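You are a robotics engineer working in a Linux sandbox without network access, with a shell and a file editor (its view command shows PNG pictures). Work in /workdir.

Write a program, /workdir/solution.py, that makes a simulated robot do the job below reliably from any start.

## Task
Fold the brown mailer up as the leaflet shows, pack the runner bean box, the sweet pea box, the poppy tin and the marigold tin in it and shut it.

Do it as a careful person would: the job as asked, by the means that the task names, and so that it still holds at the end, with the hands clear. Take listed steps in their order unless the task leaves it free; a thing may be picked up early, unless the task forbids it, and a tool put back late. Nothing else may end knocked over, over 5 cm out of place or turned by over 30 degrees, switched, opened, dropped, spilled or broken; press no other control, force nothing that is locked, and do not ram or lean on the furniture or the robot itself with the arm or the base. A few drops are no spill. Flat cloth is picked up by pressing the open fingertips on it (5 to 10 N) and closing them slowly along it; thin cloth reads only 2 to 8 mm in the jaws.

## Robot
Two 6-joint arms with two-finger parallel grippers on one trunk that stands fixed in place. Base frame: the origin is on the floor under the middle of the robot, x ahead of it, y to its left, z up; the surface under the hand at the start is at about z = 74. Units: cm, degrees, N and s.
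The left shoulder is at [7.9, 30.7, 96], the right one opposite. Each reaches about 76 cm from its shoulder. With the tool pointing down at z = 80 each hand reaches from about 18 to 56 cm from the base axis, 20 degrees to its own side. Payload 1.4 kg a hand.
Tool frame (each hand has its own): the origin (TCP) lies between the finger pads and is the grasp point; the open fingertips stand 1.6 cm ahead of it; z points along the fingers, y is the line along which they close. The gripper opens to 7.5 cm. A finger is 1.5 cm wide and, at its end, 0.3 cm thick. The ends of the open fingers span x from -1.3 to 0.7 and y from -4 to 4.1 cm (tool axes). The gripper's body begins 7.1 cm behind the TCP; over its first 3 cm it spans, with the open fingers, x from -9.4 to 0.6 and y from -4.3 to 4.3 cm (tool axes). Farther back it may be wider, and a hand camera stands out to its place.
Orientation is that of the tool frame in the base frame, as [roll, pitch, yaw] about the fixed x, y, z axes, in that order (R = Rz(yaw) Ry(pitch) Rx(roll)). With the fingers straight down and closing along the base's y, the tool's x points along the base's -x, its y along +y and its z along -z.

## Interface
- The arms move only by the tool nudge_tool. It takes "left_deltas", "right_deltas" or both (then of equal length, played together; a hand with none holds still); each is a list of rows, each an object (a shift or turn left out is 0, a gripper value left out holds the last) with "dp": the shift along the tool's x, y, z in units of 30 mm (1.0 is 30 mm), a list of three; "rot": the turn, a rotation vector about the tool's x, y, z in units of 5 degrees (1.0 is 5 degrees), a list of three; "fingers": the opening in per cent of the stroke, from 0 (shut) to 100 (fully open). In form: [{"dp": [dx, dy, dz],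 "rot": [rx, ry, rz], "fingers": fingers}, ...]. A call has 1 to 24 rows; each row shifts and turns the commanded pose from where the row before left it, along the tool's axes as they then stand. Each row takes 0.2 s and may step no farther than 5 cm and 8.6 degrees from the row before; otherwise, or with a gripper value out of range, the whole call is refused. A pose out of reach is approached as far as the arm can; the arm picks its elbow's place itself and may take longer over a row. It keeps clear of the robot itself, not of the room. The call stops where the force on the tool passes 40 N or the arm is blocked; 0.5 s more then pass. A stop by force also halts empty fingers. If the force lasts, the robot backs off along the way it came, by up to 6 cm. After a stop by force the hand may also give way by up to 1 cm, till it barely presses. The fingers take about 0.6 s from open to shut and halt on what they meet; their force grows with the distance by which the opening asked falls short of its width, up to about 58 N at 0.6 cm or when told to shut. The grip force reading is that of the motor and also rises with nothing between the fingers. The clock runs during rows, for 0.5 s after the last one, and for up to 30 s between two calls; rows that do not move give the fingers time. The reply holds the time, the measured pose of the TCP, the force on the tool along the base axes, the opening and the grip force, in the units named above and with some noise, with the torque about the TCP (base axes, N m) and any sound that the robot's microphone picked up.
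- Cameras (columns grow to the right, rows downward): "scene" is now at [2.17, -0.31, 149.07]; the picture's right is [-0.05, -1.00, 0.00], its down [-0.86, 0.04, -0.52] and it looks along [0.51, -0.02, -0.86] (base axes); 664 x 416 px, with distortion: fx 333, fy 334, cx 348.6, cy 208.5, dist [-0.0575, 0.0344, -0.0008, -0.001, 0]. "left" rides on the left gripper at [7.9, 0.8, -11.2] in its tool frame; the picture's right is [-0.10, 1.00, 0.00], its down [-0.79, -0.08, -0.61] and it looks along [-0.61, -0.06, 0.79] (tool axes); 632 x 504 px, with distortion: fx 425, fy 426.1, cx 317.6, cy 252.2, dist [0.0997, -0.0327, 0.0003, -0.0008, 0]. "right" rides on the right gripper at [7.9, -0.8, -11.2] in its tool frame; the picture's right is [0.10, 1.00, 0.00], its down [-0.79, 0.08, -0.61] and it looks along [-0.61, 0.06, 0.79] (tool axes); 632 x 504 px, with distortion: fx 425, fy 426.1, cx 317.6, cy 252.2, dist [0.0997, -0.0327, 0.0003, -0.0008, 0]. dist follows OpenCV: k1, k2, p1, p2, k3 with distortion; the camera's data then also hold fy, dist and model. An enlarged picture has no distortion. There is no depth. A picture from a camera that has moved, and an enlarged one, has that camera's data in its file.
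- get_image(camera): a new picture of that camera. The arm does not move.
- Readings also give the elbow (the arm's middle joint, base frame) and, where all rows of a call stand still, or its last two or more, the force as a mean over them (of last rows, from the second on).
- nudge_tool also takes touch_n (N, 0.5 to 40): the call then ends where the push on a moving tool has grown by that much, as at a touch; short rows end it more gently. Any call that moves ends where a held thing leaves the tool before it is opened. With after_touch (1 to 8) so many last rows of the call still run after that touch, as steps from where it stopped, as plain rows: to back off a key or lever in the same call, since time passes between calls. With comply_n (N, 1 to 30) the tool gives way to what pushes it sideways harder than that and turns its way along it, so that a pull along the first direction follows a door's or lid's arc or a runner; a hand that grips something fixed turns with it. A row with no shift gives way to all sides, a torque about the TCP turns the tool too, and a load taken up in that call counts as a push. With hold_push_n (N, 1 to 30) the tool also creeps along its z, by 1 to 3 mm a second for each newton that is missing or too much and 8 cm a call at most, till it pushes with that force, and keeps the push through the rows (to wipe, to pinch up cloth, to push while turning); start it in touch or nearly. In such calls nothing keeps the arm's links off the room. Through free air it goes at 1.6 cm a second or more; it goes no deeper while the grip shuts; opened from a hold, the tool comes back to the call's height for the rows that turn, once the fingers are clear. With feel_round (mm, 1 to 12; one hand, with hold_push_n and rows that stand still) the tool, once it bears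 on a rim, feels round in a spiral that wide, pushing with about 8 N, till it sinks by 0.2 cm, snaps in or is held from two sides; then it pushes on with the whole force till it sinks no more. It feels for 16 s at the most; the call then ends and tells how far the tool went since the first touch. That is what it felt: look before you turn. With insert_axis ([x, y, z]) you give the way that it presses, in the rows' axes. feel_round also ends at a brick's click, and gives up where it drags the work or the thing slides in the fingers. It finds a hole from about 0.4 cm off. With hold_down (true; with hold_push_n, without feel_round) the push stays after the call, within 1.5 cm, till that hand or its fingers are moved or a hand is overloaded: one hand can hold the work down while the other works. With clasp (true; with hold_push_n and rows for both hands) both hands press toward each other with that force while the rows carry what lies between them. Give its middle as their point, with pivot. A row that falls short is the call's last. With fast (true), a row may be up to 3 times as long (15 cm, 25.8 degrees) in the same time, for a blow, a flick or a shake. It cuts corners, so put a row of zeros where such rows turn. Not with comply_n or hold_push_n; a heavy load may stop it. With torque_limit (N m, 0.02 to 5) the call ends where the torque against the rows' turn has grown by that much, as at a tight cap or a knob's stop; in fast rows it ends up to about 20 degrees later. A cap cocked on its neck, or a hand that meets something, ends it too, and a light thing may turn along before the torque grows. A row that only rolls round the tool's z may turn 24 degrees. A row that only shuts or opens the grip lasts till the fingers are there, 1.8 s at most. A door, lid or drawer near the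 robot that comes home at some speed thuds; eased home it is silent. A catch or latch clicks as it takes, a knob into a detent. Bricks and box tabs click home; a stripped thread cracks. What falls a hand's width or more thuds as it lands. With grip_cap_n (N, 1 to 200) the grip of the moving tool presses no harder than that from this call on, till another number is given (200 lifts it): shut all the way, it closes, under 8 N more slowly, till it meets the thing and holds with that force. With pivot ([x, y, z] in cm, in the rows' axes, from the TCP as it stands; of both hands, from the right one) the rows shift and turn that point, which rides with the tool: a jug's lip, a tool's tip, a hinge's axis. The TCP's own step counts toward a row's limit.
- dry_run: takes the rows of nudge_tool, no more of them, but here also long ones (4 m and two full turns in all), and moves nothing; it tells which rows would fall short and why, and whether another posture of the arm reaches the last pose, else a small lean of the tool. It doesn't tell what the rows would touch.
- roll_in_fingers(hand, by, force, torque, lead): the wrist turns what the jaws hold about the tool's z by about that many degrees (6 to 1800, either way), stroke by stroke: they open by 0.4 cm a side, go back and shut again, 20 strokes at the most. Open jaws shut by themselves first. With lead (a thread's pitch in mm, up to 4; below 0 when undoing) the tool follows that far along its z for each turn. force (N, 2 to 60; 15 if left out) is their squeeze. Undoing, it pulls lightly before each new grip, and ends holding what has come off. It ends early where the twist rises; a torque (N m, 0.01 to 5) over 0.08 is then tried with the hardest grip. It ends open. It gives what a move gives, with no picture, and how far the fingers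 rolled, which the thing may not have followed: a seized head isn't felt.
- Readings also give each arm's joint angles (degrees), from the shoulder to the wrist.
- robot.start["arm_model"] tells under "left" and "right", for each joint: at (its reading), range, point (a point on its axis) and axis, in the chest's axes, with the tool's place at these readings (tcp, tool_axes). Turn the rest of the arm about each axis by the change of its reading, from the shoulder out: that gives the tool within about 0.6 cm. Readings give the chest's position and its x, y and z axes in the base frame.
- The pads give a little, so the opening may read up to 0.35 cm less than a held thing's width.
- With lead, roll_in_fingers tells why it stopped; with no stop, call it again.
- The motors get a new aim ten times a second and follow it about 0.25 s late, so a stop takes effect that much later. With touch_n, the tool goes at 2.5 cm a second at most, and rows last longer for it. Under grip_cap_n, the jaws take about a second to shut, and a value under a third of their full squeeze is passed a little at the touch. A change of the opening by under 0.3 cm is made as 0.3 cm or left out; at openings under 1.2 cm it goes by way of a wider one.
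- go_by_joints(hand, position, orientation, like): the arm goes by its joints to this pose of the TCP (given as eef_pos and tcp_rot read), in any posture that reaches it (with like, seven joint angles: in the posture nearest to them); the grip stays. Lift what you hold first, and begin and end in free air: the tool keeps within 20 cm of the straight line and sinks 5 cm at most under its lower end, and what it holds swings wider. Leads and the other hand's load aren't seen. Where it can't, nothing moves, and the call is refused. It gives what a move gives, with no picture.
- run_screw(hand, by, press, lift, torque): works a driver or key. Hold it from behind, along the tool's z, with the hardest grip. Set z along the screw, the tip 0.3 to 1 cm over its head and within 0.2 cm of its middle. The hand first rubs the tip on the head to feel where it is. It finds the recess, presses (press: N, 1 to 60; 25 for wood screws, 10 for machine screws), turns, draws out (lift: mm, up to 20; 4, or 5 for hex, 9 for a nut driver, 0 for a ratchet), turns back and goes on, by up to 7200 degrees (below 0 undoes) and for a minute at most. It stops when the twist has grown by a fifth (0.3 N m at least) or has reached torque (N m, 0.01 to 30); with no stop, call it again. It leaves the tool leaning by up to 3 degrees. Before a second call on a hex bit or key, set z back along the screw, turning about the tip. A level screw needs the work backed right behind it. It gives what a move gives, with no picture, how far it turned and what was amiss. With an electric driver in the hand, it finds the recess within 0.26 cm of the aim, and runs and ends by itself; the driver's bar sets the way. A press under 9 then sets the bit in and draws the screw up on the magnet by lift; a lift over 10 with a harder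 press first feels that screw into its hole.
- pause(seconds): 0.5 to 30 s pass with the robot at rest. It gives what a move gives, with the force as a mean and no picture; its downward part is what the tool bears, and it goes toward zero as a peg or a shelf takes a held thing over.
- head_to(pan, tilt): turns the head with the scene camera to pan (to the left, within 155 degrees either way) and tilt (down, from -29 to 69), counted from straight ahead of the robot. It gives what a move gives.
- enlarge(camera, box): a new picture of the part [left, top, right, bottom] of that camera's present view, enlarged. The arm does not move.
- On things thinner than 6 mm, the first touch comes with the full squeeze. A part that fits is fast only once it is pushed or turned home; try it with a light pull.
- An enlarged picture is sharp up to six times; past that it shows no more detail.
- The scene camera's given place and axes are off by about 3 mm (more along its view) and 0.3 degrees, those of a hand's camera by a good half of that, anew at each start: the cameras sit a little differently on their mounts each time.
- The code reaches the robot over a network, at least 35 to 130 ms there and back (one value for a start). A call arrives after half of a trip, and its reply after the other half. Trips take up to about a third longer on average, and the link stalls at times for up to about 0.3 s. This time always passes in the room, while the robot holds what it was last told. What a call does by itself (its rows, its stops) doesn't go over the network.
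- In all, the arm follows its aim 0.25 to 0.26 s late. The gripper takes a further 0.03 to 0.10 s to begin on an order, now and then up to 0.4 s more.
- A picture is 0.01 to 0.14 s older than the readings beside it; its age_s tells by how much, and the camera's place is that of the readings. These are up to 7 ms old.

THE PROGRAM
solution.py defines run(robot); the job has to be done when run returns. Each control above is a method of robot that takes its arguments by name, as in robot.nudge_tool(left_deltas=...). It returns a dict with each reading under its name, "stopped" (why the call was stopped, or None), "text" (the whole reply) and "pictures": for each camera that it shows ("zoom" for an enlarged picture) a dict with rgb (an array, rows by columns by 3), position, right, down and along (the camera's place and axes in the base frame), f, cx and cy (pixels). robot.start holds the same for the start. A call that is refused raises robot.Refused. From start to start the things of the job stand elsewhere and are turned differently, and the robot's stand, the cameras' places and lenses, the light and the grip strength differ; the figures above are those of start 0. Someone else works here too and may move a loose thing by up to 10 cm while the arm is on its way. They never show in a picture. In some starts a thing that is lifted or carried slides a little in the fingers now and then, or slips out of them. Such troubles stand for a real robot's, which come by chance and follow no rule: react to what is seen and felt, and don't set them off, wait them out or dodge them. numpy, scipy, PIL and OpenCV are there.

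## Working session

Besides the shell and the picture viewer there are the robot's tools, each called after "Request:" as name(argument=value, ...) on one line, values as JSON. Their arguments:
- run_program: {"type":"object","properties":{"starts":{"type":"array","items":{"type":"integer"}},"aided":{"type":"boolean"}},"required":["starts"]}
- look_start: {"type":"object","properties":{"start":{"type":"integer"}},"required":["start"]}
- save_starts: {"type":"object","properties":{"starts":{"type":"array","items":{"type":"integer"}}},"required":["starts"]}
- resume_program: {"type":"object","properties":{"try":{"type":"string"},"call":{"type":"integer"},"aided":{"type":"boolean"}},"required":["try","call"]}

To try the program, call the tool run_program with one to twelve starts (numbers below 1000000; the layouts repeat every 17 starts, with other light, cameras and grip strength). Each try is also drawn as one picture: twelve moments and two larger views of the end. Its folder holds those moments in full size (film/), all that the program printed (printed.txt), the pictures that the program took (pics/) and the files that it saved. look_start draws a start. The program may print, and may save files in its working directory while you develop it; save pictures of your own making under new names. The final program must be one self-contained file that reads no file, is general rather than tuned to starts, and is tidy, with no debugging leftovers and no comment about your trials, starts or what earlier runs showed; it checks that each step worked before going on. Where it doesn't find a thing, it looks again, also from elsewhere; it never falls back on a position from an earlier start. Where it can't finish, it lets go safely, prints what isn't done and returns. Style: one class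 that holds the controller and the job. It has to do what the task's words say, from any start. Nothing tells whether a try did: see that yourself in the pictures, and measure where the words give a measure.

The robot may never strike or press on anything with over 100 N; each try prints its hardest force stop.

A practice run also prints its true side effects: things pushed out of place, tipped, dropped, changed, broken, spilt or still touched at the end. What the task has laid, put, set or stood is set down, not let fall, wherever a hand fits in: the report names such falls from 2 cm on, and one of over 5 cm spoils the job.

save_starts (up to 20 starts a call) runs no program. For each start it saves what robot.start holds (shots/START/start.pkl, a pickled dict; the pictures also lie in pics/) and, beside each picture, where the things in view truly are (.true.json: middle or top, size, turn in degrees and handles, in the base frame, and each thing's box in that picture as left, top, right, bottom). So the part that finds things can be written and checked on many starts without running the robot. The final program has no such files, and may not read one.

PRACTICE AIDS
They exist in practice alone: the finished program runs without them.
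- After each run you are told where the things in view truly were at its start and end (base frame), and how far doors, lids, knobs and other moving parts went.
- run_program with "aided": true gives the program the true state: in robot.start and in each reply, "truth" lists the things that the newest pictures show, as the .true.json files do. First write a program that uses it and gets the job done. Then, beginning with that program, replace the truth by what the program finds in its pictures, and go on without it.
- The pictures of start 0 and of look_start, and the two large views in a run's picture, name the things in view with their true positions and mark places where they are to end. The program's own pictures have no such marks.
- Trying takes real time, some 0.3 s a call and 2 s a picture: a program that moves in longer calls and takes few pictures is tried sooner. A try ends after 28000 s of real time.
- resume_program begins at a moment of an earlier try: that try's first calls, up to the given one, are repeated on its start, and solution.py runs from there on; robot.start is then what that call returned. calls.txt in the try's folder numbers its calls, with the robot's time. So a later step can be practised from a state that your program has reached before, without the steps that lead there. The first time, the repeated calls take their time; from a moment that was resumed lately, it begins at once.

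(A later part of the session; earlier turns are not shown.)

View /workdir/runs/074_start28/end.png

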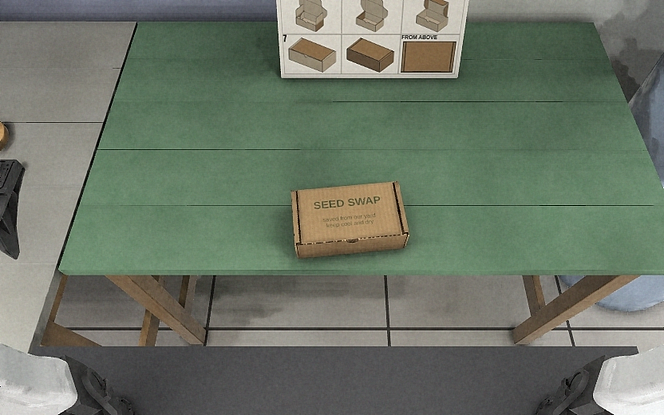

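```bash
cd /workdir; for s in 28 26 19; do echo "=== $s"; sed -n '/CHECKPOINT pack/,$p' runs/074_start$s/log.txt | cut -c1-260 | head -34; done
```

```text
=== 28
[827/355] CHECKPOINT pack 074_start28 call 355
[836/358] gripped 0.86 0.19 {tf:3 lbe:90 fw:89 low:90 lwt:80 liw:100 lfe:90} l(-9.6 -1.4 3.2) F(0 1 1) r(4.2 5.9 19.1) F(0 -1 0) box 0.2 -0.1 0.2/1
[840/359] twisted {l:-8 tf:88 lbe:90 fw:89 low:90 lwt:80 liw:100 lfe:90} l(-9.7 -1.4 3.2) F(-1 1 2) r(3.9 6.3 17.3) F(2 -2 4) box 0.1 0.1 0.2/1
[864/364] LOOK14 41.4 -3.4/-89 front:88 back:89 flap:42 mis 0.000 | err -0.1 0.1/0 
[875/366] twisted {riw:100 rbe:90 rlw:3 rwt:79 row:90 tf:35 llw:120 lbe:90 low:90 lwt:80 liw:99} l(-7.6 3.8 12.6) F(-1 -1 1) r(11.8 5.8 12.4) F(-1 -1 0) box 0.1 0.1 0.2/0
[891/369] wing free {riw:100 rbe:90 rwt:79 row:90 llw:65 lbe:90 low:90 lwt:80 liw:99 lfe:90} l(-12.5 4.6 11.8) F(-1 4 -0) box 0.0 0.3 0.1/-1
[895/370] !! ['stopped in row 13 (left hand): the held thing left the tool; the commanded pose is now the measured one']
[896/371] wing pinched 1.14 {rbe:90 rlw:2 rwt:79 tf:40 llw:165 lbe:90 low:90 lwt:80 liw:99} l(-5.8 6.1 11.9) F(-4 -1 0) r(12.1 5.8 12.4) F(1 -1 1) box 0.3 0.4 0.2/-2
[900/372] twisted {riw:100 rbe:90 rlw:119 rwt:79 row:90 tf:38 llw:165 lbe:90 low:90 lwt:80 liw:99} l(-5.9 6.2 11.8) F(-1 0 -1) r(7.8 3.7 12.5) F(4 -3 1) box 0.4 0.7 0.2/-1
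[916/375] wing free {riw:100 rbe:90 rlw:64 rwt:79 row:90 tf:40 llw:164 lbe:90 lwt:80} r(12.6 4.4 11.3) F(1 1 -0) box 0.6 1.0 0.2/1
[919/376] wing pinched 1.20 {riw:100 rbe:90 rlw:51 rwt:79 row:90 l:5 tf:43 llw:163 lbe:90 lwt:80} l(-7.5 6.9 11.6) F(-10 -0 3) r(9.4 7.1 11.5) F(10 -1 4) box -0.4 1.7 0.9/10 tilt 8
[940/382] LOOK15 42.4 -2.6/-81 front:90 back:90 flap:47 lw:98 rw:61 mis 0.000 | err -0.0 0.1/-1 
[951/384] wing pinched 1.15 {riw:100 rbe:90 rlw:162 rwt:79 row:90 tf:20 llw:168 lbe:90 low:90 lwt:80 liw:99} l(-5.5 5.5 12.2) F(-2 2 2) r(6.2 5.4 11.5) F(1 -1 0) box -0.1 0.1 0.1/-0
[971/388] LOOK16 42.6 -2.2/-81 front:90 back:93 lid:-6 flap:39 lw:100 rw:96 mis 0.000 | err -0.1 0.2/0 
[971/388] CHECKPOINT crease 074_start28 call 388
[979/390] lid 10 62 {riw:100 rbe:90 rlw:94 rwt:79 row:90 rfe:90 l:14 bw:91 tf:57 lbe:90 fw:90} l(-0.1 2.2 19.1) F(4 4 4) r(0.6 6.9 2.5) F(-1 1 -1) box 0.0 -0.5 0.1/-0
[981/391] lid 30 72 {riw:100 rbe:90 rlw:94 rwt:79 row:90 rfe:90 l:36 bw:91 tf:66 llw:100 fw:90} l(-0.2 -1.4 15.9) F(-2 -1 4) r(0.6 6.9 2.5) F(1 1 1) box 0.0 -0.5 0.1/-0
[982/392] lid 46 80 {riw:100 rbe:90 rlw:94 rwt:79 row:90 rfe:90 l:53 bw:91 tf:69 llw:100 fw:90} l(-0.3 -3.2 12.7) F(-2 -2 4) r(0.5 6.7 2.4) F(0 -1 1) box 0.0 -0.5 0.2/-0
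[983/393] lid 53 98 {riw:100 rbe:90 rlw:94 rwt:79 row:90 l:60 bw:91 tf:85 llw:100 fw:90} l(-0.3 -2.9 11.0) F(0 -5 4) r(0.5 6.9 2.5) F(-1 2 -0) box 0.1 -0.3 0.1/-0
[984/394] lid 57 114 {riw:100 rbe:90 rlw:94 rwt:79 row:90 l:62 bw:91 tf:114 llw:100 fw:90} l(-0.4 -1.7 10.5) F(1 -7 2) r(0.5 6.8 2.5) F(2 10 -2) box 0.1 -0.2 0.1/-1
[985/395] lid 68 112 {riw:100 rbe:90 rlw:94 rwt:79 row:90 l:72 bw:90 tf:116 llw:100 fw:90 lwt:80} l(-0.4 -2.0 8.7) F(-2 -8 4) r(0.6 6.8 2.5) F(0 4 0) box -0.0 -0.1 0.1/-2
[988/397] taken {riw:100 rbe:90 rlw:94 rwt:79 row:90 l:70 bw:91 tf:102 llw:100 fw:89 lwt:80} l(-0.1 -5.3 8.0) F(-2 0 2) r(0.7 6.9 2.6) F(0 4 -1) box 0.1 -0.6 0.1/-3
[990/398] pressed {riw:100 rbe:90 rlw:94 rwt:79 row:90 l:92 bw:91 tf:88 llw:100 fw:89 lfe:90} l(-0.6 -5.6 4.9) F(1 -3 18) box 0.1 -0.6 0.1/-3
[999/402] LOOK17 42.2 -2.2/-84 front:87 back:92 lid:92 flap:84 lw:100 rw:96 mis 0.000 | err -0.1 0.3/0 
[999/402] CHECKPOINT shut 074_start28 call 402
=== 26
[721/318] CHECKPOINT pack 074_start26 call 318
[731/321] gripped 0.86 0.20 {lfe:90 fw:89 low:90 lwt:80 liw:100 lbe:90 tf:3} l(-9.9 -1.5 3.3) F(-0 0 1) r(4.1 5.8 19.1) F(-0 1 3) box -0.4 -0.4 0.2/-0
[735/322] twisted {lfe:90 fw:89 low:90 lwt:80 liw:100 lbe:90 l:-7 tf:88} l(-10.1 -1.5 3.3) F(-2 -1 1) r(3.8 5.9 17.3) F(2 -4 4) box -0.6 -0.2 0.1/1
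[759/327] LOOK13 41.5 -1.3/-90 front:89 back:90 flap:40 mis 0.000 | err 0.2 0.5/0 
[770/329] twisted {row:90 rwt:80 riw:99 rbe:90 low:90 lwt:80 liw:99 lbe:90 llw:119 tf:40} l(-7.5 3.3 12.4) F(-4 -2 2) r(11.8 5.8 12.2) F(-0 1 0) box -0.2 -0.2 0.1/-0
[786/332] wing free {row:90 rwt:80 riw:99 rbe:90 lfe:90 low:90 lwt:80 liw:99 lbe:90 llw:65} l(-12.6 4.3 11.8) F(-0 2 0) box -0.3 0.1 0.2/-1
[789/333] wing pinched 1.12 {row:90 rwt:80 riw:99 rbe:90 low:90 lwt:80 liw:99 lbe:90 llw:163 tf:41 rlw:3} l(-5.8 5.0 11.9) F(-1 2 -1) r(12.0 5.9 12.2) F(2 -0 1) box 0.3 -0.3 0.1/2
[793/334] twisted {row:90 rwt:80 riw:99 rbe:90 low:90 lwt:80 liw:99 lbe:90 llw:164 tf:35 rlw:120} l(-5.9 5.5 11.8) F(-1 -0 -1) r(7.9 3.4 12.4) F(2 -1 1) box 0.1 -0.2 0.1/-0
[809/337] wing free {row:90 rwt:80 riw:99 rbe:90 lwt:80 lbe:90 llw:163 tf:41 rlw:64} r(12.6 4.3 11.5) F(2 2 -0) box 0.2 0.1 0.2/1
[813/338] !! ['stopped in row 13 (right hand): the held thing left the tool; the commanded pose is now the measured one']
[814/339] wing pinched 1.12 {rwt:80 rbe:90 low:90 lwt:80 liw:99 lbe:90 llw:166 l:-3 tf:29 rlw:167} l(-6.0 5.7 11.7) F(-1 2 1) r(5.8 5.7 12.1) F(2 -2 2) box -0.1 -0.2 0.3/-0 tilt 1
[835/345] LOOK14 41.9 -1.5/-90 front:90 back:90 flap:40 lw:98 rw:102 mis 0.000 | err 0.3 0.4/-0 
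[835/345] CHECKPOINT crease 074_start26 call 345
[842/347] lid 10 62 {row:90 rwt:80 riw:99 rbe:90 fw:90 lbe:90 llw:97 bw:91 l:10 tf:66 rlw:100} l(-0.2 3.0 19.2) F(-2 -2 2) r(0.5 6.6 2.2) F(-0 1 -0) box -0.3 -0.5 0.1/0
[844/348] lid 30 72 {row:90 rwt:80 riw:99 rbe:90 lbe:90 llw:97 bw:91 l:30 tf:78 rlw:100} l(-0.2 -0.6 16.3) F(2 0 3) r(0.5 6.6 2.2) F(-0 2 -1) box -0.3 -0.5 0.1/0
[845/349] lid 46 80 {row:90 rwt:80 riw:99 rbe:90 fw:90 lbe:90 llw:97 bw:91 l:47 tf:81 rlw:100} l(-0.4 -2.6 13.2) F(0 -1 5) r(0.5 6.5 2.3) F(1 3 -1) box -0.3 -0.5 0.1/0
[847/350] lid 53 98 {row:90 rwt:80 riw:99 rbe:90 fw:90 llw:97 bw:91 l:52 tf:103 rlw:100} l(-0.5 -2.1 11.8) F(0 -4 4) r(0.4 6.5 2.5) F(0 7 -2) box -0.2 -0.4 0.1/-1
[848/351] lid 57 114 {row:90 rwt:80 riw:99 rbe:90 fw:90 llw:97 bw:90 l:55 tf:116 rlw:100} l(-0.5 -1.1 11.5) F(-1 -7 5) r(0.4 6.6 2.4) F(-0 3 0) box -0.2 -0.2 0.2/-1
[849/352] lid 68 112 {row:90 rwt:80 riw:99 rbe:90 fw:90 lwt:80 llw:97 bw:89 l:69 tf:116 rlw:100} l(-0.5 -1.3 9.6) F(-1 -6 4) r(0.4 6.7 2.5) F(0 5 -1) box -0.2 -0.2 0.5/-1 tilt 3
[851/354] taken {row:90 rwt:80 riw:99 rbe:90 fw:89 lwt:80 llw:97 bw:91 l:68 tf:102 rlw:100} l(-0.1 -4.5 8.3) F(-4 -1 1) r(0.6 6.9 2.4) F(-1 1 0) box -0.2 -0.1 0.1/-2
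[854/355] pressed {row:90 rwt:80 riw:99 rbe:90 lfe:90 fw:89 lwt:80 llw:97 bw:91 l:91 tf:88 rlw:100} l(-0.6 -5.2 5.2) F(1 -0 17) box -0.2 -0.2 0.1/-2
[862/359] LOOK15 42.1 -1.6/-93 front:88 back:91 lid:94 flap:112 lw:98 rw:102 mis 0.000 | err 0.3 0.4/-1 
[862/359] CHECKPOINT shut 074_start26 call 359
=== 19
[663/297] CHECKPOINT pack 074_start19 call 297
[672/300] gripped 0.86 0.22 {fw:89 lfe:90 liw:100 lwt:80 low:90 lbe:90 tf:2} l(-9.7 -1.4 3.4) F(-1 1 2) r(4.1 5.6 18.9) F(-1 -1 0) box 0.3 -0.3 0.2/0
[676/301] twisted {fw:89 l:-7 lfe:90 liw:100 lwt:80 low:90 lbe:90 tf:88} l(-9.8 -1.3 3.4) F(-0 0 1) r(4.0 5.9 17.4) F(1 -1 3) box 0.2 -0.1 0.1/1
[700/306] LOOK12 41.1 -3.6/-90 front:88 back:90 flap:41 mis 0.000 | err -0.3 0.3/-0 
[711/308] twisted {rwt:80 row:90 riw:100 rbe:90 liw:99 lwt:80 low:90 lbe:90 llw:119 tf:38} l(-7.5 3.4 12.7) F(-4 -2 1) r(12.0 5.6 12.1) F(-1 0 -0) box 0.3 -0.2 0.2/-1
[727/311] wing free {rwt:80 row:90 riw:100 rbe:90 lfe:90 liw:99 lwt:80 low:90 lbe:90 llw:64} l(-12.7 4.4 11.9) F(1 1 0) box 0.2 -0.0 0.1/-2
[730/312] wing pinched 1.13 {rwt:80 row:90 riw:100 rbe:90 liw:99 lwt:80 low:90 lbe:90 llw:164 tf:41} l(-5.9 5.5 12.0) F(-2 -2 2) r(12.1 5.7 12.1) F(1 -0 -0) box 0.5 -0.1 0.1/-1
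[734/313] twisted {rwt:80 row:90 riw:100 rbe:90 rlw:119 liw:99 lwt:80 low:90 lbe:90 llw:164 tf:39} l(-5.9 5.6 12.0) F(-0 -0 0) r(7.6 3.3 12.2) F(6 -2 0) box 0.5 -0.0 0.1/0
[750/316] wing free {rwt:80 row:90 riw:100 rbe:90 rlw:64 lwt:80 lbe:90 llw:164 tf:41} r(12.6 4.1 11.4) F(0 2 -0) box 0.7 0.3 0.2/1
[753/317] wing pinched 1.13 {rwt:80 row:90 riw:100 rfe:90 rbe:90 rlw:136 l:-2 lwt:80 lbe:90 llw:163 tf:41} l(-6.5 6.0 11.8) F(-2 -1 1) r(5.9 5.1 11.2) F(1 -3 0) box 1.0 1.7 0.1/12
[773/321] LOOK13 43.5 -3.7/-72 front:89 back:90 flap:42 lw:98 rw:82 mis 0.000 | err -0.2 0.3/0 
[779/322] !! ['right hand out of reach, approached as far as the arm can: row 24 (row 24: joint 6 at its end (1 is at the sho']
[779/322] INTERRUPTED a move was cut short
[781/323] !! ['right hand out of reach, approached as far as the arm can: row 4 (row 4: joint 6 at its end (1 is at the shoul']
[788/327] LOOK14 43.6 -3.7/-72 front:89 back:90 flap:43 lw:98 rw:82 mis 0.000 | err -0.2 0.4/0 
[794/328] !! ['right hand out of reach, approached as far as the arm can: row 24 (row 24: joint 6 at its end (1 is at the sho']
[794/328] INTERRUPTED a move was cut short
[795/329] !! ['right hand out of reach, approached as far as the arm can: row 4 (row 4: joint 6 at its end (1 is at the shoul']
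[802/333] LOOK15 43.6 -3.7/-72 front:89 back:90 flap:43 lw:98 rw:82 mis 0.000 | err -0.2 0.4/0 
[808/334] !! ['right hand out of reach, approached as far as the arm can: row 24 (row 24: joint 6 at its end (1 is at the sho']
[808/334] INTERRUPTED a move was cut short
[809/335] !! ['right hand out of reach, approached as far as the arm can: row 4 (row 4: joint 6 at its end (1 is at the shoul']
[816/339] LOOK16 43.6 -3.7/-72 front:89 back:90 flap:43 lw:98 rw:82 mis 0.000 | err -0.2 0.4/0 
Traceback (most recent call last):
  File "solution.py", line 1877, in run
    try: f(robot)
         ~^^^^^^^
  File "solution.py", line 1888, in run
    chain(MailerJob.fresh(robot))
    ~~~~~^^^^^^^^^^^^^^^^^^^^^^^^
  File "solution.py", line 1885, in chain
    S[n](); j.save(n)
    ~~~~^^
  File "solution.py", line 1769, in do_creases
```

```bash
cd /workdir; echo "=== 24"; sed -n '/CHECKPOINT ears/,/CHECKPOINT side2/p' runs/074_start24/log.txt | cut -c1-240; cat runs/074_start24/stops.txt | cut -c1-250 | head -60
```

```text
=== 24
[449/196] CHECKPOINT ears 074_start24 call 196
[473/205] square {rbe:93 rfe:96 bw:84 fw:86 lfe:98 lbe:96} box 0.0 -0.3 0.1/0
[482/209] lift 8 lag -0.07 {riw:42 rwt:13 rbe:93 rfe:96 bw:84 fw:86 lfe:98 lbe:96} r(18.1 -0.3 5.0) F(6 0 5) box 0.0 -0.3 0.1/0
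[487/211] ramp {riw:17 rbe:93 rfe:96 bw:84 fw:86 lfe:98 lbe:96} r(23.9 -0.1 0.9) F(-0 -1 1) box 0.0 -0.3 0.1/0
[492/213] up {riw:32 rwt:11 rbe:94 row:91 rfe:96 bw:84 fw:86 lfe:98 lbe:96} r(11.4 -0.3 7.0) F(3 0 -1) box 0.0 -0.3 0.1/0
[495/214] over {riw:40 rwt:85 rbe:91 row:88 rfe:93 bw:84 fw:86 lfe:98 lbe:96} r(9.9 -0.6 3.4) F(0 -0 2) box 0.0 -0.3 0.1/0
[496/215] gap 4.6 gap 4.59 grip 2 o90.4 t91.6 i42.8 f86 b85 (7.8 -0.5 2.6) Fz 3 
[498/216] gap 3.2 gap 3.20 grip 2 o90.3 t93.7 i61.1 f86 b85 (8.5 -0.5 1.4) Fz 2 
[499/217] !! ['stopped in row 2 (right hand): the held thing left the tool; the commanded pose is now the measured one']
[501/218] gap 2.3 gap 2.30 grip 1 o89.2 t78.8 i87.4 f86 b85 (9.1 -0.5 0.8) Fz 2 
[505/221] pinched gap 0.91 grip 9 o90.3 t68.5 i111.5 f86 b85 (9.7 -0.3 0.9) Fz -5 
[506/222]   down 9 gap 0.91 grip 8 o90.3 t68.6 i111.4 f86 b85 (9.7 -0.5 0.7) Fz 4 
[512/226] pinched gap 0.86 grip 33 o90.3 t68.2 i111.8 f86 b85 (9.7 -0.5 1.2) Fz 1 
[513/227]   down 9 gap 0.86 grip 33 o90.3 t68.3 i111.7 f86 b85 (9.6 -0.6 1.0) Fz 7 
[514/228]   down 14 gap 0.86 grip 33 o90.2 t68.3 i111.7 f86 b85 (9.6 -0.8 0.9) Fz 12 
[515/229]   down 19 gap 0.86 grip 34 o90.2 t68.4 i111.6 f86 b85 (9.6 -1.0 0.8) Fz 17 
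[521/233] pinched gap 0.91 grip 9 o90.3 t68.8 i111.2 f85 b85 (9.7 -0.5 1.5) Fz -0 
[522/234]   down 9 gap 0.92 grip 10 o90.2 t72.2 i107.9 f85 b85 (9.7 -0.7 1.2) Fz 11 
[524/235]   down 14 gap 0.94 grip 11 o90.0 t77.0 i103.3 f85 b85 (9.6 -0.9 1.0) Fz 12 
[524/236]   down 19 gap 0.92 grip 10 o90.0 t79.4 i101.0 f85 b85 (9.7 -1.3 0.2) Fz 12 
[537/244] LOOK6 40.9 -4.0/-89 front:82 back:86 lfe:99 lbe:98 rfe:94 rbe:92 ro:90 rt:12 mis 0.000 | err -0.0 0.5/0 ri:101 rt:78
[555/248] gap 4.6 gap 4.55 grip 1 o90.4 t84.8 i95.4 f87 b87 (7.5 -1.7 5.9) Fz 27 CLICKCLICK
[556/249] !! ['stopped in row 3 (right hand): the force on the tool passed its limit at 41 N (the readings are from after the']
[556/249] INTERRUPTED a move was cut short
[564/254] LOOK7 40.4 -3.9/-88 front:88 back:86 lfe:100 lbe:96 rfe:94 rbe:98 ro:90 rt:12 mis 0.000 | err -0.0 0.3/1 ri:91 rt:88 rbe:90
[564/254] CHECKPOINT side1 074_start24 call 254
[582/260] lift 8 lag -0.28 {riw:91 rwt:88 row:90 rfe:90 bw:88 fw:88 lfe:98 lwt:16 liw:32} l(-18.6 -0.2 4.8) F(-8 -0 4) box 0.0 -0.3 0.1/-1
[587/262] ramp {riw:91 rwt:88 rbe:90 row:90 rfe:90 bw:88 fw:88 lfe:98 lwt:2 liw:12} l(-23.8 0.0 0.9) F(-0 -0 2) box 0.0 -0.3 0.1/-1
[593/264] up {riw:91 rwt:88 row:90 rfe:90 bw:88 fw:88 lfe:98 low:91 lwt:12 liw:24 lbe:96} l(-11.7 -0.4 7.3) F(-3 -2 1) box 0.0 -0.3 0.1/-1
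[595/265] over {riw:91 rfe:90 bw:88 fw:88 lfe:92 low:88 lwt:97 liw:28 lbe:92} l(-10.0 -0.3 3.5) F(-1 1 2) box 0.0 -0.3 0.1/-1
[596/266] gap 4.6 gap 4.39 grip 2 o88.5 t98.4 i36.4 f88 b88 (-8.0 -0.2 3.0) Fz 3 
[598/267] gap 3.2 gap 3.15 grip 1 o90.4 t99.2 i53.2 f88 b88 (-8.5 -0.2 2.0) Fz 4 
[599/268] gap 2.3 gap 2.37 grip 16 o90.4 t89.8 i71.7 f88 b88 (-8.9 -0.2 1.8) Fz 9 
[603/271] pinched gap 0.91 grip 10 o90.2 t72.1 i108.0 f88 b88 (-9.5 -0.1 1.8) Fz -0 
[604/272]   down 9 gap 0.94 grip 10 o90.3 t79.6 i100.7 f88 b88 (-9.6 -0.2 1.7) Fz 10 
[605/273]   down 14 gap 0.94 grip 10 o90.3 t80.1 i100.3 f89 b89 (-9.7 -0.2 1.4) Fz 12 CLICKCLICK
[616/278] LOOK8 40.4 -3.8/-88 front:89 back:88 lfe:94 lbe:96 lo:88 li:6 rw:6 mis 0.000 | err 0.1 0.3/1 ri:91 rt:88 rw:1
[616/278] CHECKPOINT side2 074_start24 call 278
call 217
time: 499.4
left_eef_pos: [39.07, -3.12, 75.45]
left_tcp_rot: [-149.2, 15.9, -167.8]
left_ft_force: [1.5, 0.5, -1.1]
left_moment: [-0.07, -0.03, -0.01]
left_finger_gap: 0.0
left_gripper_force: 38.4
left_joint angles: [38.1, 41.8, 0.0, 111.2, -6.4, 81.5, 48.4]
left_elbow: [21.39, 17.9, 115.7]
right_eef_pos: [39.44, -11.96, 77.35]
right_tcp_rot: [179.6, 25.9, 178.8]
right_ft_force: [0.3, -0.6, -0.9]
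right_moment: [-0.04, -0.03, 0.0]
right_finger_gap: 2.29
right_gripper_force: 1.0
right_joint angles: [30.8, 28.7, 0.0, 121.0, 7.8, 103.0, 29.3]
right_elbow: [18.59, -22.49, 119.19]
right joints allow a turn about the tool's z of: [90.0, -40.0]
chest position: [0.01, -0.03, 96.0]
chest axes: [[1.0, 0.0, 0.0], [0.0, 1.0, 0.0], [0.0, 0.0, 1.0]]
head pan, tilt: [-0.1, 61.9]
stopped in row 2 (right hand): the held thing left the tool; the commanded pose is now the measured one
{'left': (array([40.16, -4.78, 74.5 ]), array([ 0.41, -0.45, -0.79]), array([  0.,   0., -13.])), 'right': (array([ 40.94, -12.82,  75.1 ]), array([ 0.37,  0.  , -0.93]), array([-0.02,  2.  , -4.  ]))}
call 249
time: 556.0
left_eef_pos: [38.97, -3.25, 75.3]
left_tcp_rot: [-150.3, 16.5, -167.4]
left_ft_force: [0.3, 0.3, 0.7]
left_moment: [-0.11, 0.01, -0.01]
left_finger_gap: 0.0
left_gripper_force: 39.0
left_joint angles: [38.8, 41.9, 0.0, 111.1, -6.0, 83.3, 49.0]
left_elbow: [21.31, 17.71, 115.71]
right_eef_pos: [37.84, -11.44, 82.48]
right_tcp_rot: [-177.6, 23.3, -177.0]
right_ft_force: [0.0, -0.1, 2.0]
right_moment: [-0.12, 0.04, 0.02]
right_finger_gap: 3.17
right_gripper_force: 0.2
right_joint angles: [33.2, 21.4, 0.0, 116.4, 23.0, 103.6, 28.4]
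right_elbow: [15.71, -23.62, 120.6]
right joints allow a turn about the tool's z of: [90.0, -150.0]
chest position: [-0.01, 0.0, 96.0]
chest axes: [[1.0, 0.0, 0.0], [0.0, 1.0, 0.0], [0.0, 0.0, 1.0]]
head pan, tilt: [-0.1, 61.9]
stops so far: 1, the hardest at 41 N
stopped in row 3 (right hand): the force on the tool passed its limit at 41 N (the readings are from after the stop); the commanded pose is now the measured one
{'left': (array([40.18, -4.99, 74.5 ]), array([ 0.41, -0.45, -0.79]), array([  0.,   0., -22.])), 'right': (array([ 41.06, -12.57,  75.6 ]), array([ 0.37,  0.01, -0.93]), array([-0.05,  2.  , -4.  ]))}
call 366
time: 824.7
left_eef_pos: [46.66, 4.49, 85.59]
left_tcp_rot: [-171.2, 62.1, 99.1]
left_ft_force: [-0.1, -0.2, -0.3]
left_moment: [-0.02, 0.0, -0.04]
left_finger_gap: 1.1
left_gripper_force: 0.4
left_joint angles: [17.2, 37.7, 0.0, 97.6, 16.4, 31.7, -53.0]
left_elbow: [23.29, 24.62, 116.91]
right_eef_pos: [46.15, -10.17, 86.51]
```

```bash
cd /workdir; for s in 24 30; do echo "=== $s"; sed -n '/CHECKPOINT pack/,$p' runs/074_start$s/log.txt | sed -E 's/ ?\b(riw|rbe|rwt|row|rfe|lbe|low|lwt|liw|lfe):[0-9]+//g' | cut -c1-200 | sed -n '8,26p'; done
```

```text
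=== 24
[805/362] twisted { rlw:118 tf:36 llw:165} l(-5.9 5.8 11.7) F(-1 -1 -0) r(7.8 3.3 12.0) F(5 -2 0) box 0.1 -0.0 0.2/-2
[821/365] wing free { rlw:63 tf:39 llw:165} r(12.7 4.4 11.5) F(2 4 -1) box 0.2 0.2 0.2/-1
[825/366] !! ['stopped in row 13 (right hand): the held thing left the tool; the commanded pose is now the measured one']
[826/367] wing pinched 1.38 { rlw:162 l:-3 tf:33 llw:166} l(-6.0 5.9 11.7) F(-2 -1 -0) r(6.0 5.8 11.7) F(0 -6 1) box -0.1 0.1 0.2/-1
[847/373] LOOK14 41.2 -3.4/-90 front:90 back:90 flap:39 lw:99 rw:100 mis 0.000 | err 0.0 0.4/0 ri:91 rt:88
[847/373] CHECKPOINT crease 074_start24 call 373
[855/376] lid 10 62 { rlw:98 bw:91 l:10 tf:61} l(-0.0 2.9 19.4) F(1 1 4) r(0.6 6.7 2.1) F(-0 2 -0) box -0.0 -0.5 0.1/0
[857/377] lid 30 72 { rlw:97 bw:91 l:29 tf:74 llw:98} l(-0.1 -0.5 16.6) F(2 0 3) r(0.6 6.7 2.1) F(-0 2 -1) box -0.0 -0.5 0.1/0
[858/378] lid 46 80 { rlw:97 bw:91 l:47 fw:90 tf:78 llw:98} l(-0.3 -2.5 13.5) F(-0 -2 4) r(0.5 6.6 2.3) F(0 2 -0) box -0.0 -0.5 0.1/0
[859/379] lid 53 98 { rlw:97 bw:91 l:53 fw:90 tf:104 llw:98} l(-0.2 -2.1 11.8) F(-1 -5 4) r(0.5 6.5 2.3) F(0 5 -0) box -0.0 -0.5 0.1/0
[860/380] lid 57 114 { rlw:96 bw:91 l:23 fw:90 tf:57 llw:96} l(-0.7 1.3 11.8) F(-1 -1 0) r(0.1 4.9 2.2) F(0 3 -0) box -0.0 -2.1 0.1/-3
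[861/381] lid 68 112 { rlw:96 bw:90 l:22 tf:70 llw:96} l(-0.4 1.6 11.1) F(5 1 1) r(0.1 4.9 2.2) F(-1 2 -2) box -0.0 -2.2 0.1/-2
[864/383] taken { rlw:96 bw:91 l:32 fw:90 tf:58 llw:96} l(0.4 -3.3 9.5) F(-0 0 5) r(0.4 6.3 2.4) F(0 -1 0) box 0.6 -3.0 0.1/2
[867/384] pressed { rlw:96 bw:90 l:32 fw:90 tf:76 llw:96} l(0.1 -2.6 7.6) F(-2 -2 23) box 0.6 -3.0 0.2/2
[876/388] LOOK15 39.2 -2.7/-100 front:88 back:95 lid:12 flap:52 lw:93 rw:98 mis 0.000 | err 0.0 0.5/0 ri:92 rt:88
[884/391] lid 10 62 { rlw:96 bw:89 l:24 fw:90 tf:58 llw:91} l(-0.2 0.7 18.2) F(-2 -3 -1) r(0.6 6.6 2.4) F(1 1 -0) box -0.0 -0.5 0.1/-0
[886/392] lid 30 72 { rlw:96 bw:90 l:42 tf:69 llw:91} l(-0.2 -2.2 14.9) F(3 4 2) r(0.6 6.6 2.4) F(0 1 0) box -0.0 -0.5 0.1/-0
[887/393] lid 46 80 { rlw:96 bw:91 l:53 fw:90 tf:79 llw:91} l(-0.4 -3.1 12.4) F(2 0 4) r(0.5 6.5 2.4) F(1 2 0) box -0.0 -0.5 0.1/-0
[888/394] lid 53 98 { rlw:96 bw:91 l:44 fw:90 tf:112 llw:91} l(-0.3 -2.1 11.0) F(2 0 2) r(0.4 6.4 2.5) F(-2 5 -2) box -0.0 -0.5 0.1/-0
=== 30
[743/314] twisted { rlw:118 llw:165 tf:32} l(-5.8 5.9 11.9) F(-0 -0 2) r(7.5 3.6 12.4) F(3 -1 -0) box -0.3 0.2 0.2/-1
[760/317] wing free { rlw:64 llw:164 tf:32} r(12.7 4.4 11.8) F(2 4 -0) box -0.1 0.5 0.2/1
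[762/318] !! ['stopped in row 7 (left hand): the held thing left the tool; the commanded pose is now the measured one']
[765/319] !! ['stopped in row 8 (right hand): the held thing left the tool; the commanded pose is now the measured one']
[766/320] !! ['stopped in row 1 (right hand): the held thing left the tool; the commanded pose is now the measured one']
[769/321] wing pinched 1.23 { rlw:51 llw:162 tf:40} l(-7.5 6.2 11.5) F(-7 -6 3) r(8.9 8.2 11.5) F(10 -5 3) box -0.6 2.1 0.3/14 tilt 2
[790/327] LOOK13 43.1 4.5/-75 front:90 back:90 flap:42 lw:98 rw:72 mis 0.000 | err 0.4 0.1/0 
[801/330] wing pinched 1.12 { rlw:138 bw:90 llw:172 tf:18} l(-5.5 5.8 12.5) F(-3 -2 2) r(5.9 5.2 11.8) F(-0 -5 1) box -2.9 0.1 0.2/-3
[823/335] LOOK14 42.0 9.7/-73 front:90 back:92 lid:-6 flap:42 lw:96 rw:82 mis 0.000 | err 0.5 -0.0/0 lid:-0 lw:104 flap:32
[834/338] wing pinched 1.10 { rlw:165 l:-4 llw:171 tf:19} l(-5.6 5.7 12.1) F(-2 -1 1) r(5.7 5.5 12.0) F(1 9 0) box -1.5 -0.6 0.3/-3 tilt 2
[856/343] LOOK15 41.5 11.5/-73 front:90 back:92 lid:-9 flap:47 lw:99 rw:94 mis 0.000 | err 0.4 -0.0/1 lid:-1 flap:32
[856/343] CHECKPOINT crease 074_start30 call 343
[866/346] lid 10 62 { rlw:94 bw:91 l:13 fw:90 llw:103 tf:44} l(-0.1 2.6 19.3) F(2 2 3) r(0.8 7.0 2.8) F(-0 -1 1) box -2.8 -1.3 0.1/1
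[868/347] lid 30 72 { rlw:94 bw:91 l:33 llw:103 tf:62} l(-0.1 -1.1 16.7) F(3 1 6) r(0.8 7.0 2.8) F(-1 -1 -0) box -2.8 -1.3 0.1/1
[869/348] lid 46 80 { rlw:94 bw:91 l:56 fw:90 llw:103 tf:62} l(-0.1 -3.5 13.0) F(1 -2 4) r(0.4 6.7 2.7) F(1 -5 2) box -2.9 -0.9 0.1/1
[870/349] lid 53 98 { rlw:94 bw:91 l:69 fw:90 tf:62} l(-0.7 -3.2 10.6) F(2 -5 5) r(0.2 7.1 3.5) F(-0 7 2) box -3.1 0.1 0.1/-3
[871/350] lid 57 114 { rlw:94 bw:91 l:75 fw:90 tf:57} l(-1.3 -2.4 9.8) F(-3 -8 4) r(0.1 7.3 3.9) F(0 9 2) box -3.4 0.9 0.1/-8
[872/351] lid 68 112 { rlw:94 bw:91 l:69 fw:90 tf:42} l(0.7 0.5 10.7) F(0 -1 3) r(0.0 6.4 3.7) F(1 4 0) box -3.5 0.3 0.1/-10
[875/353] taken { rlw:94 bw:91 l:81 fw:90 tf:42} l(0.2 -5.1 8.1) F(3 4 2) r(0.4 6.4 2.2) F(-1 2 -1) box -3.5 -4.8 0.1/-24
```

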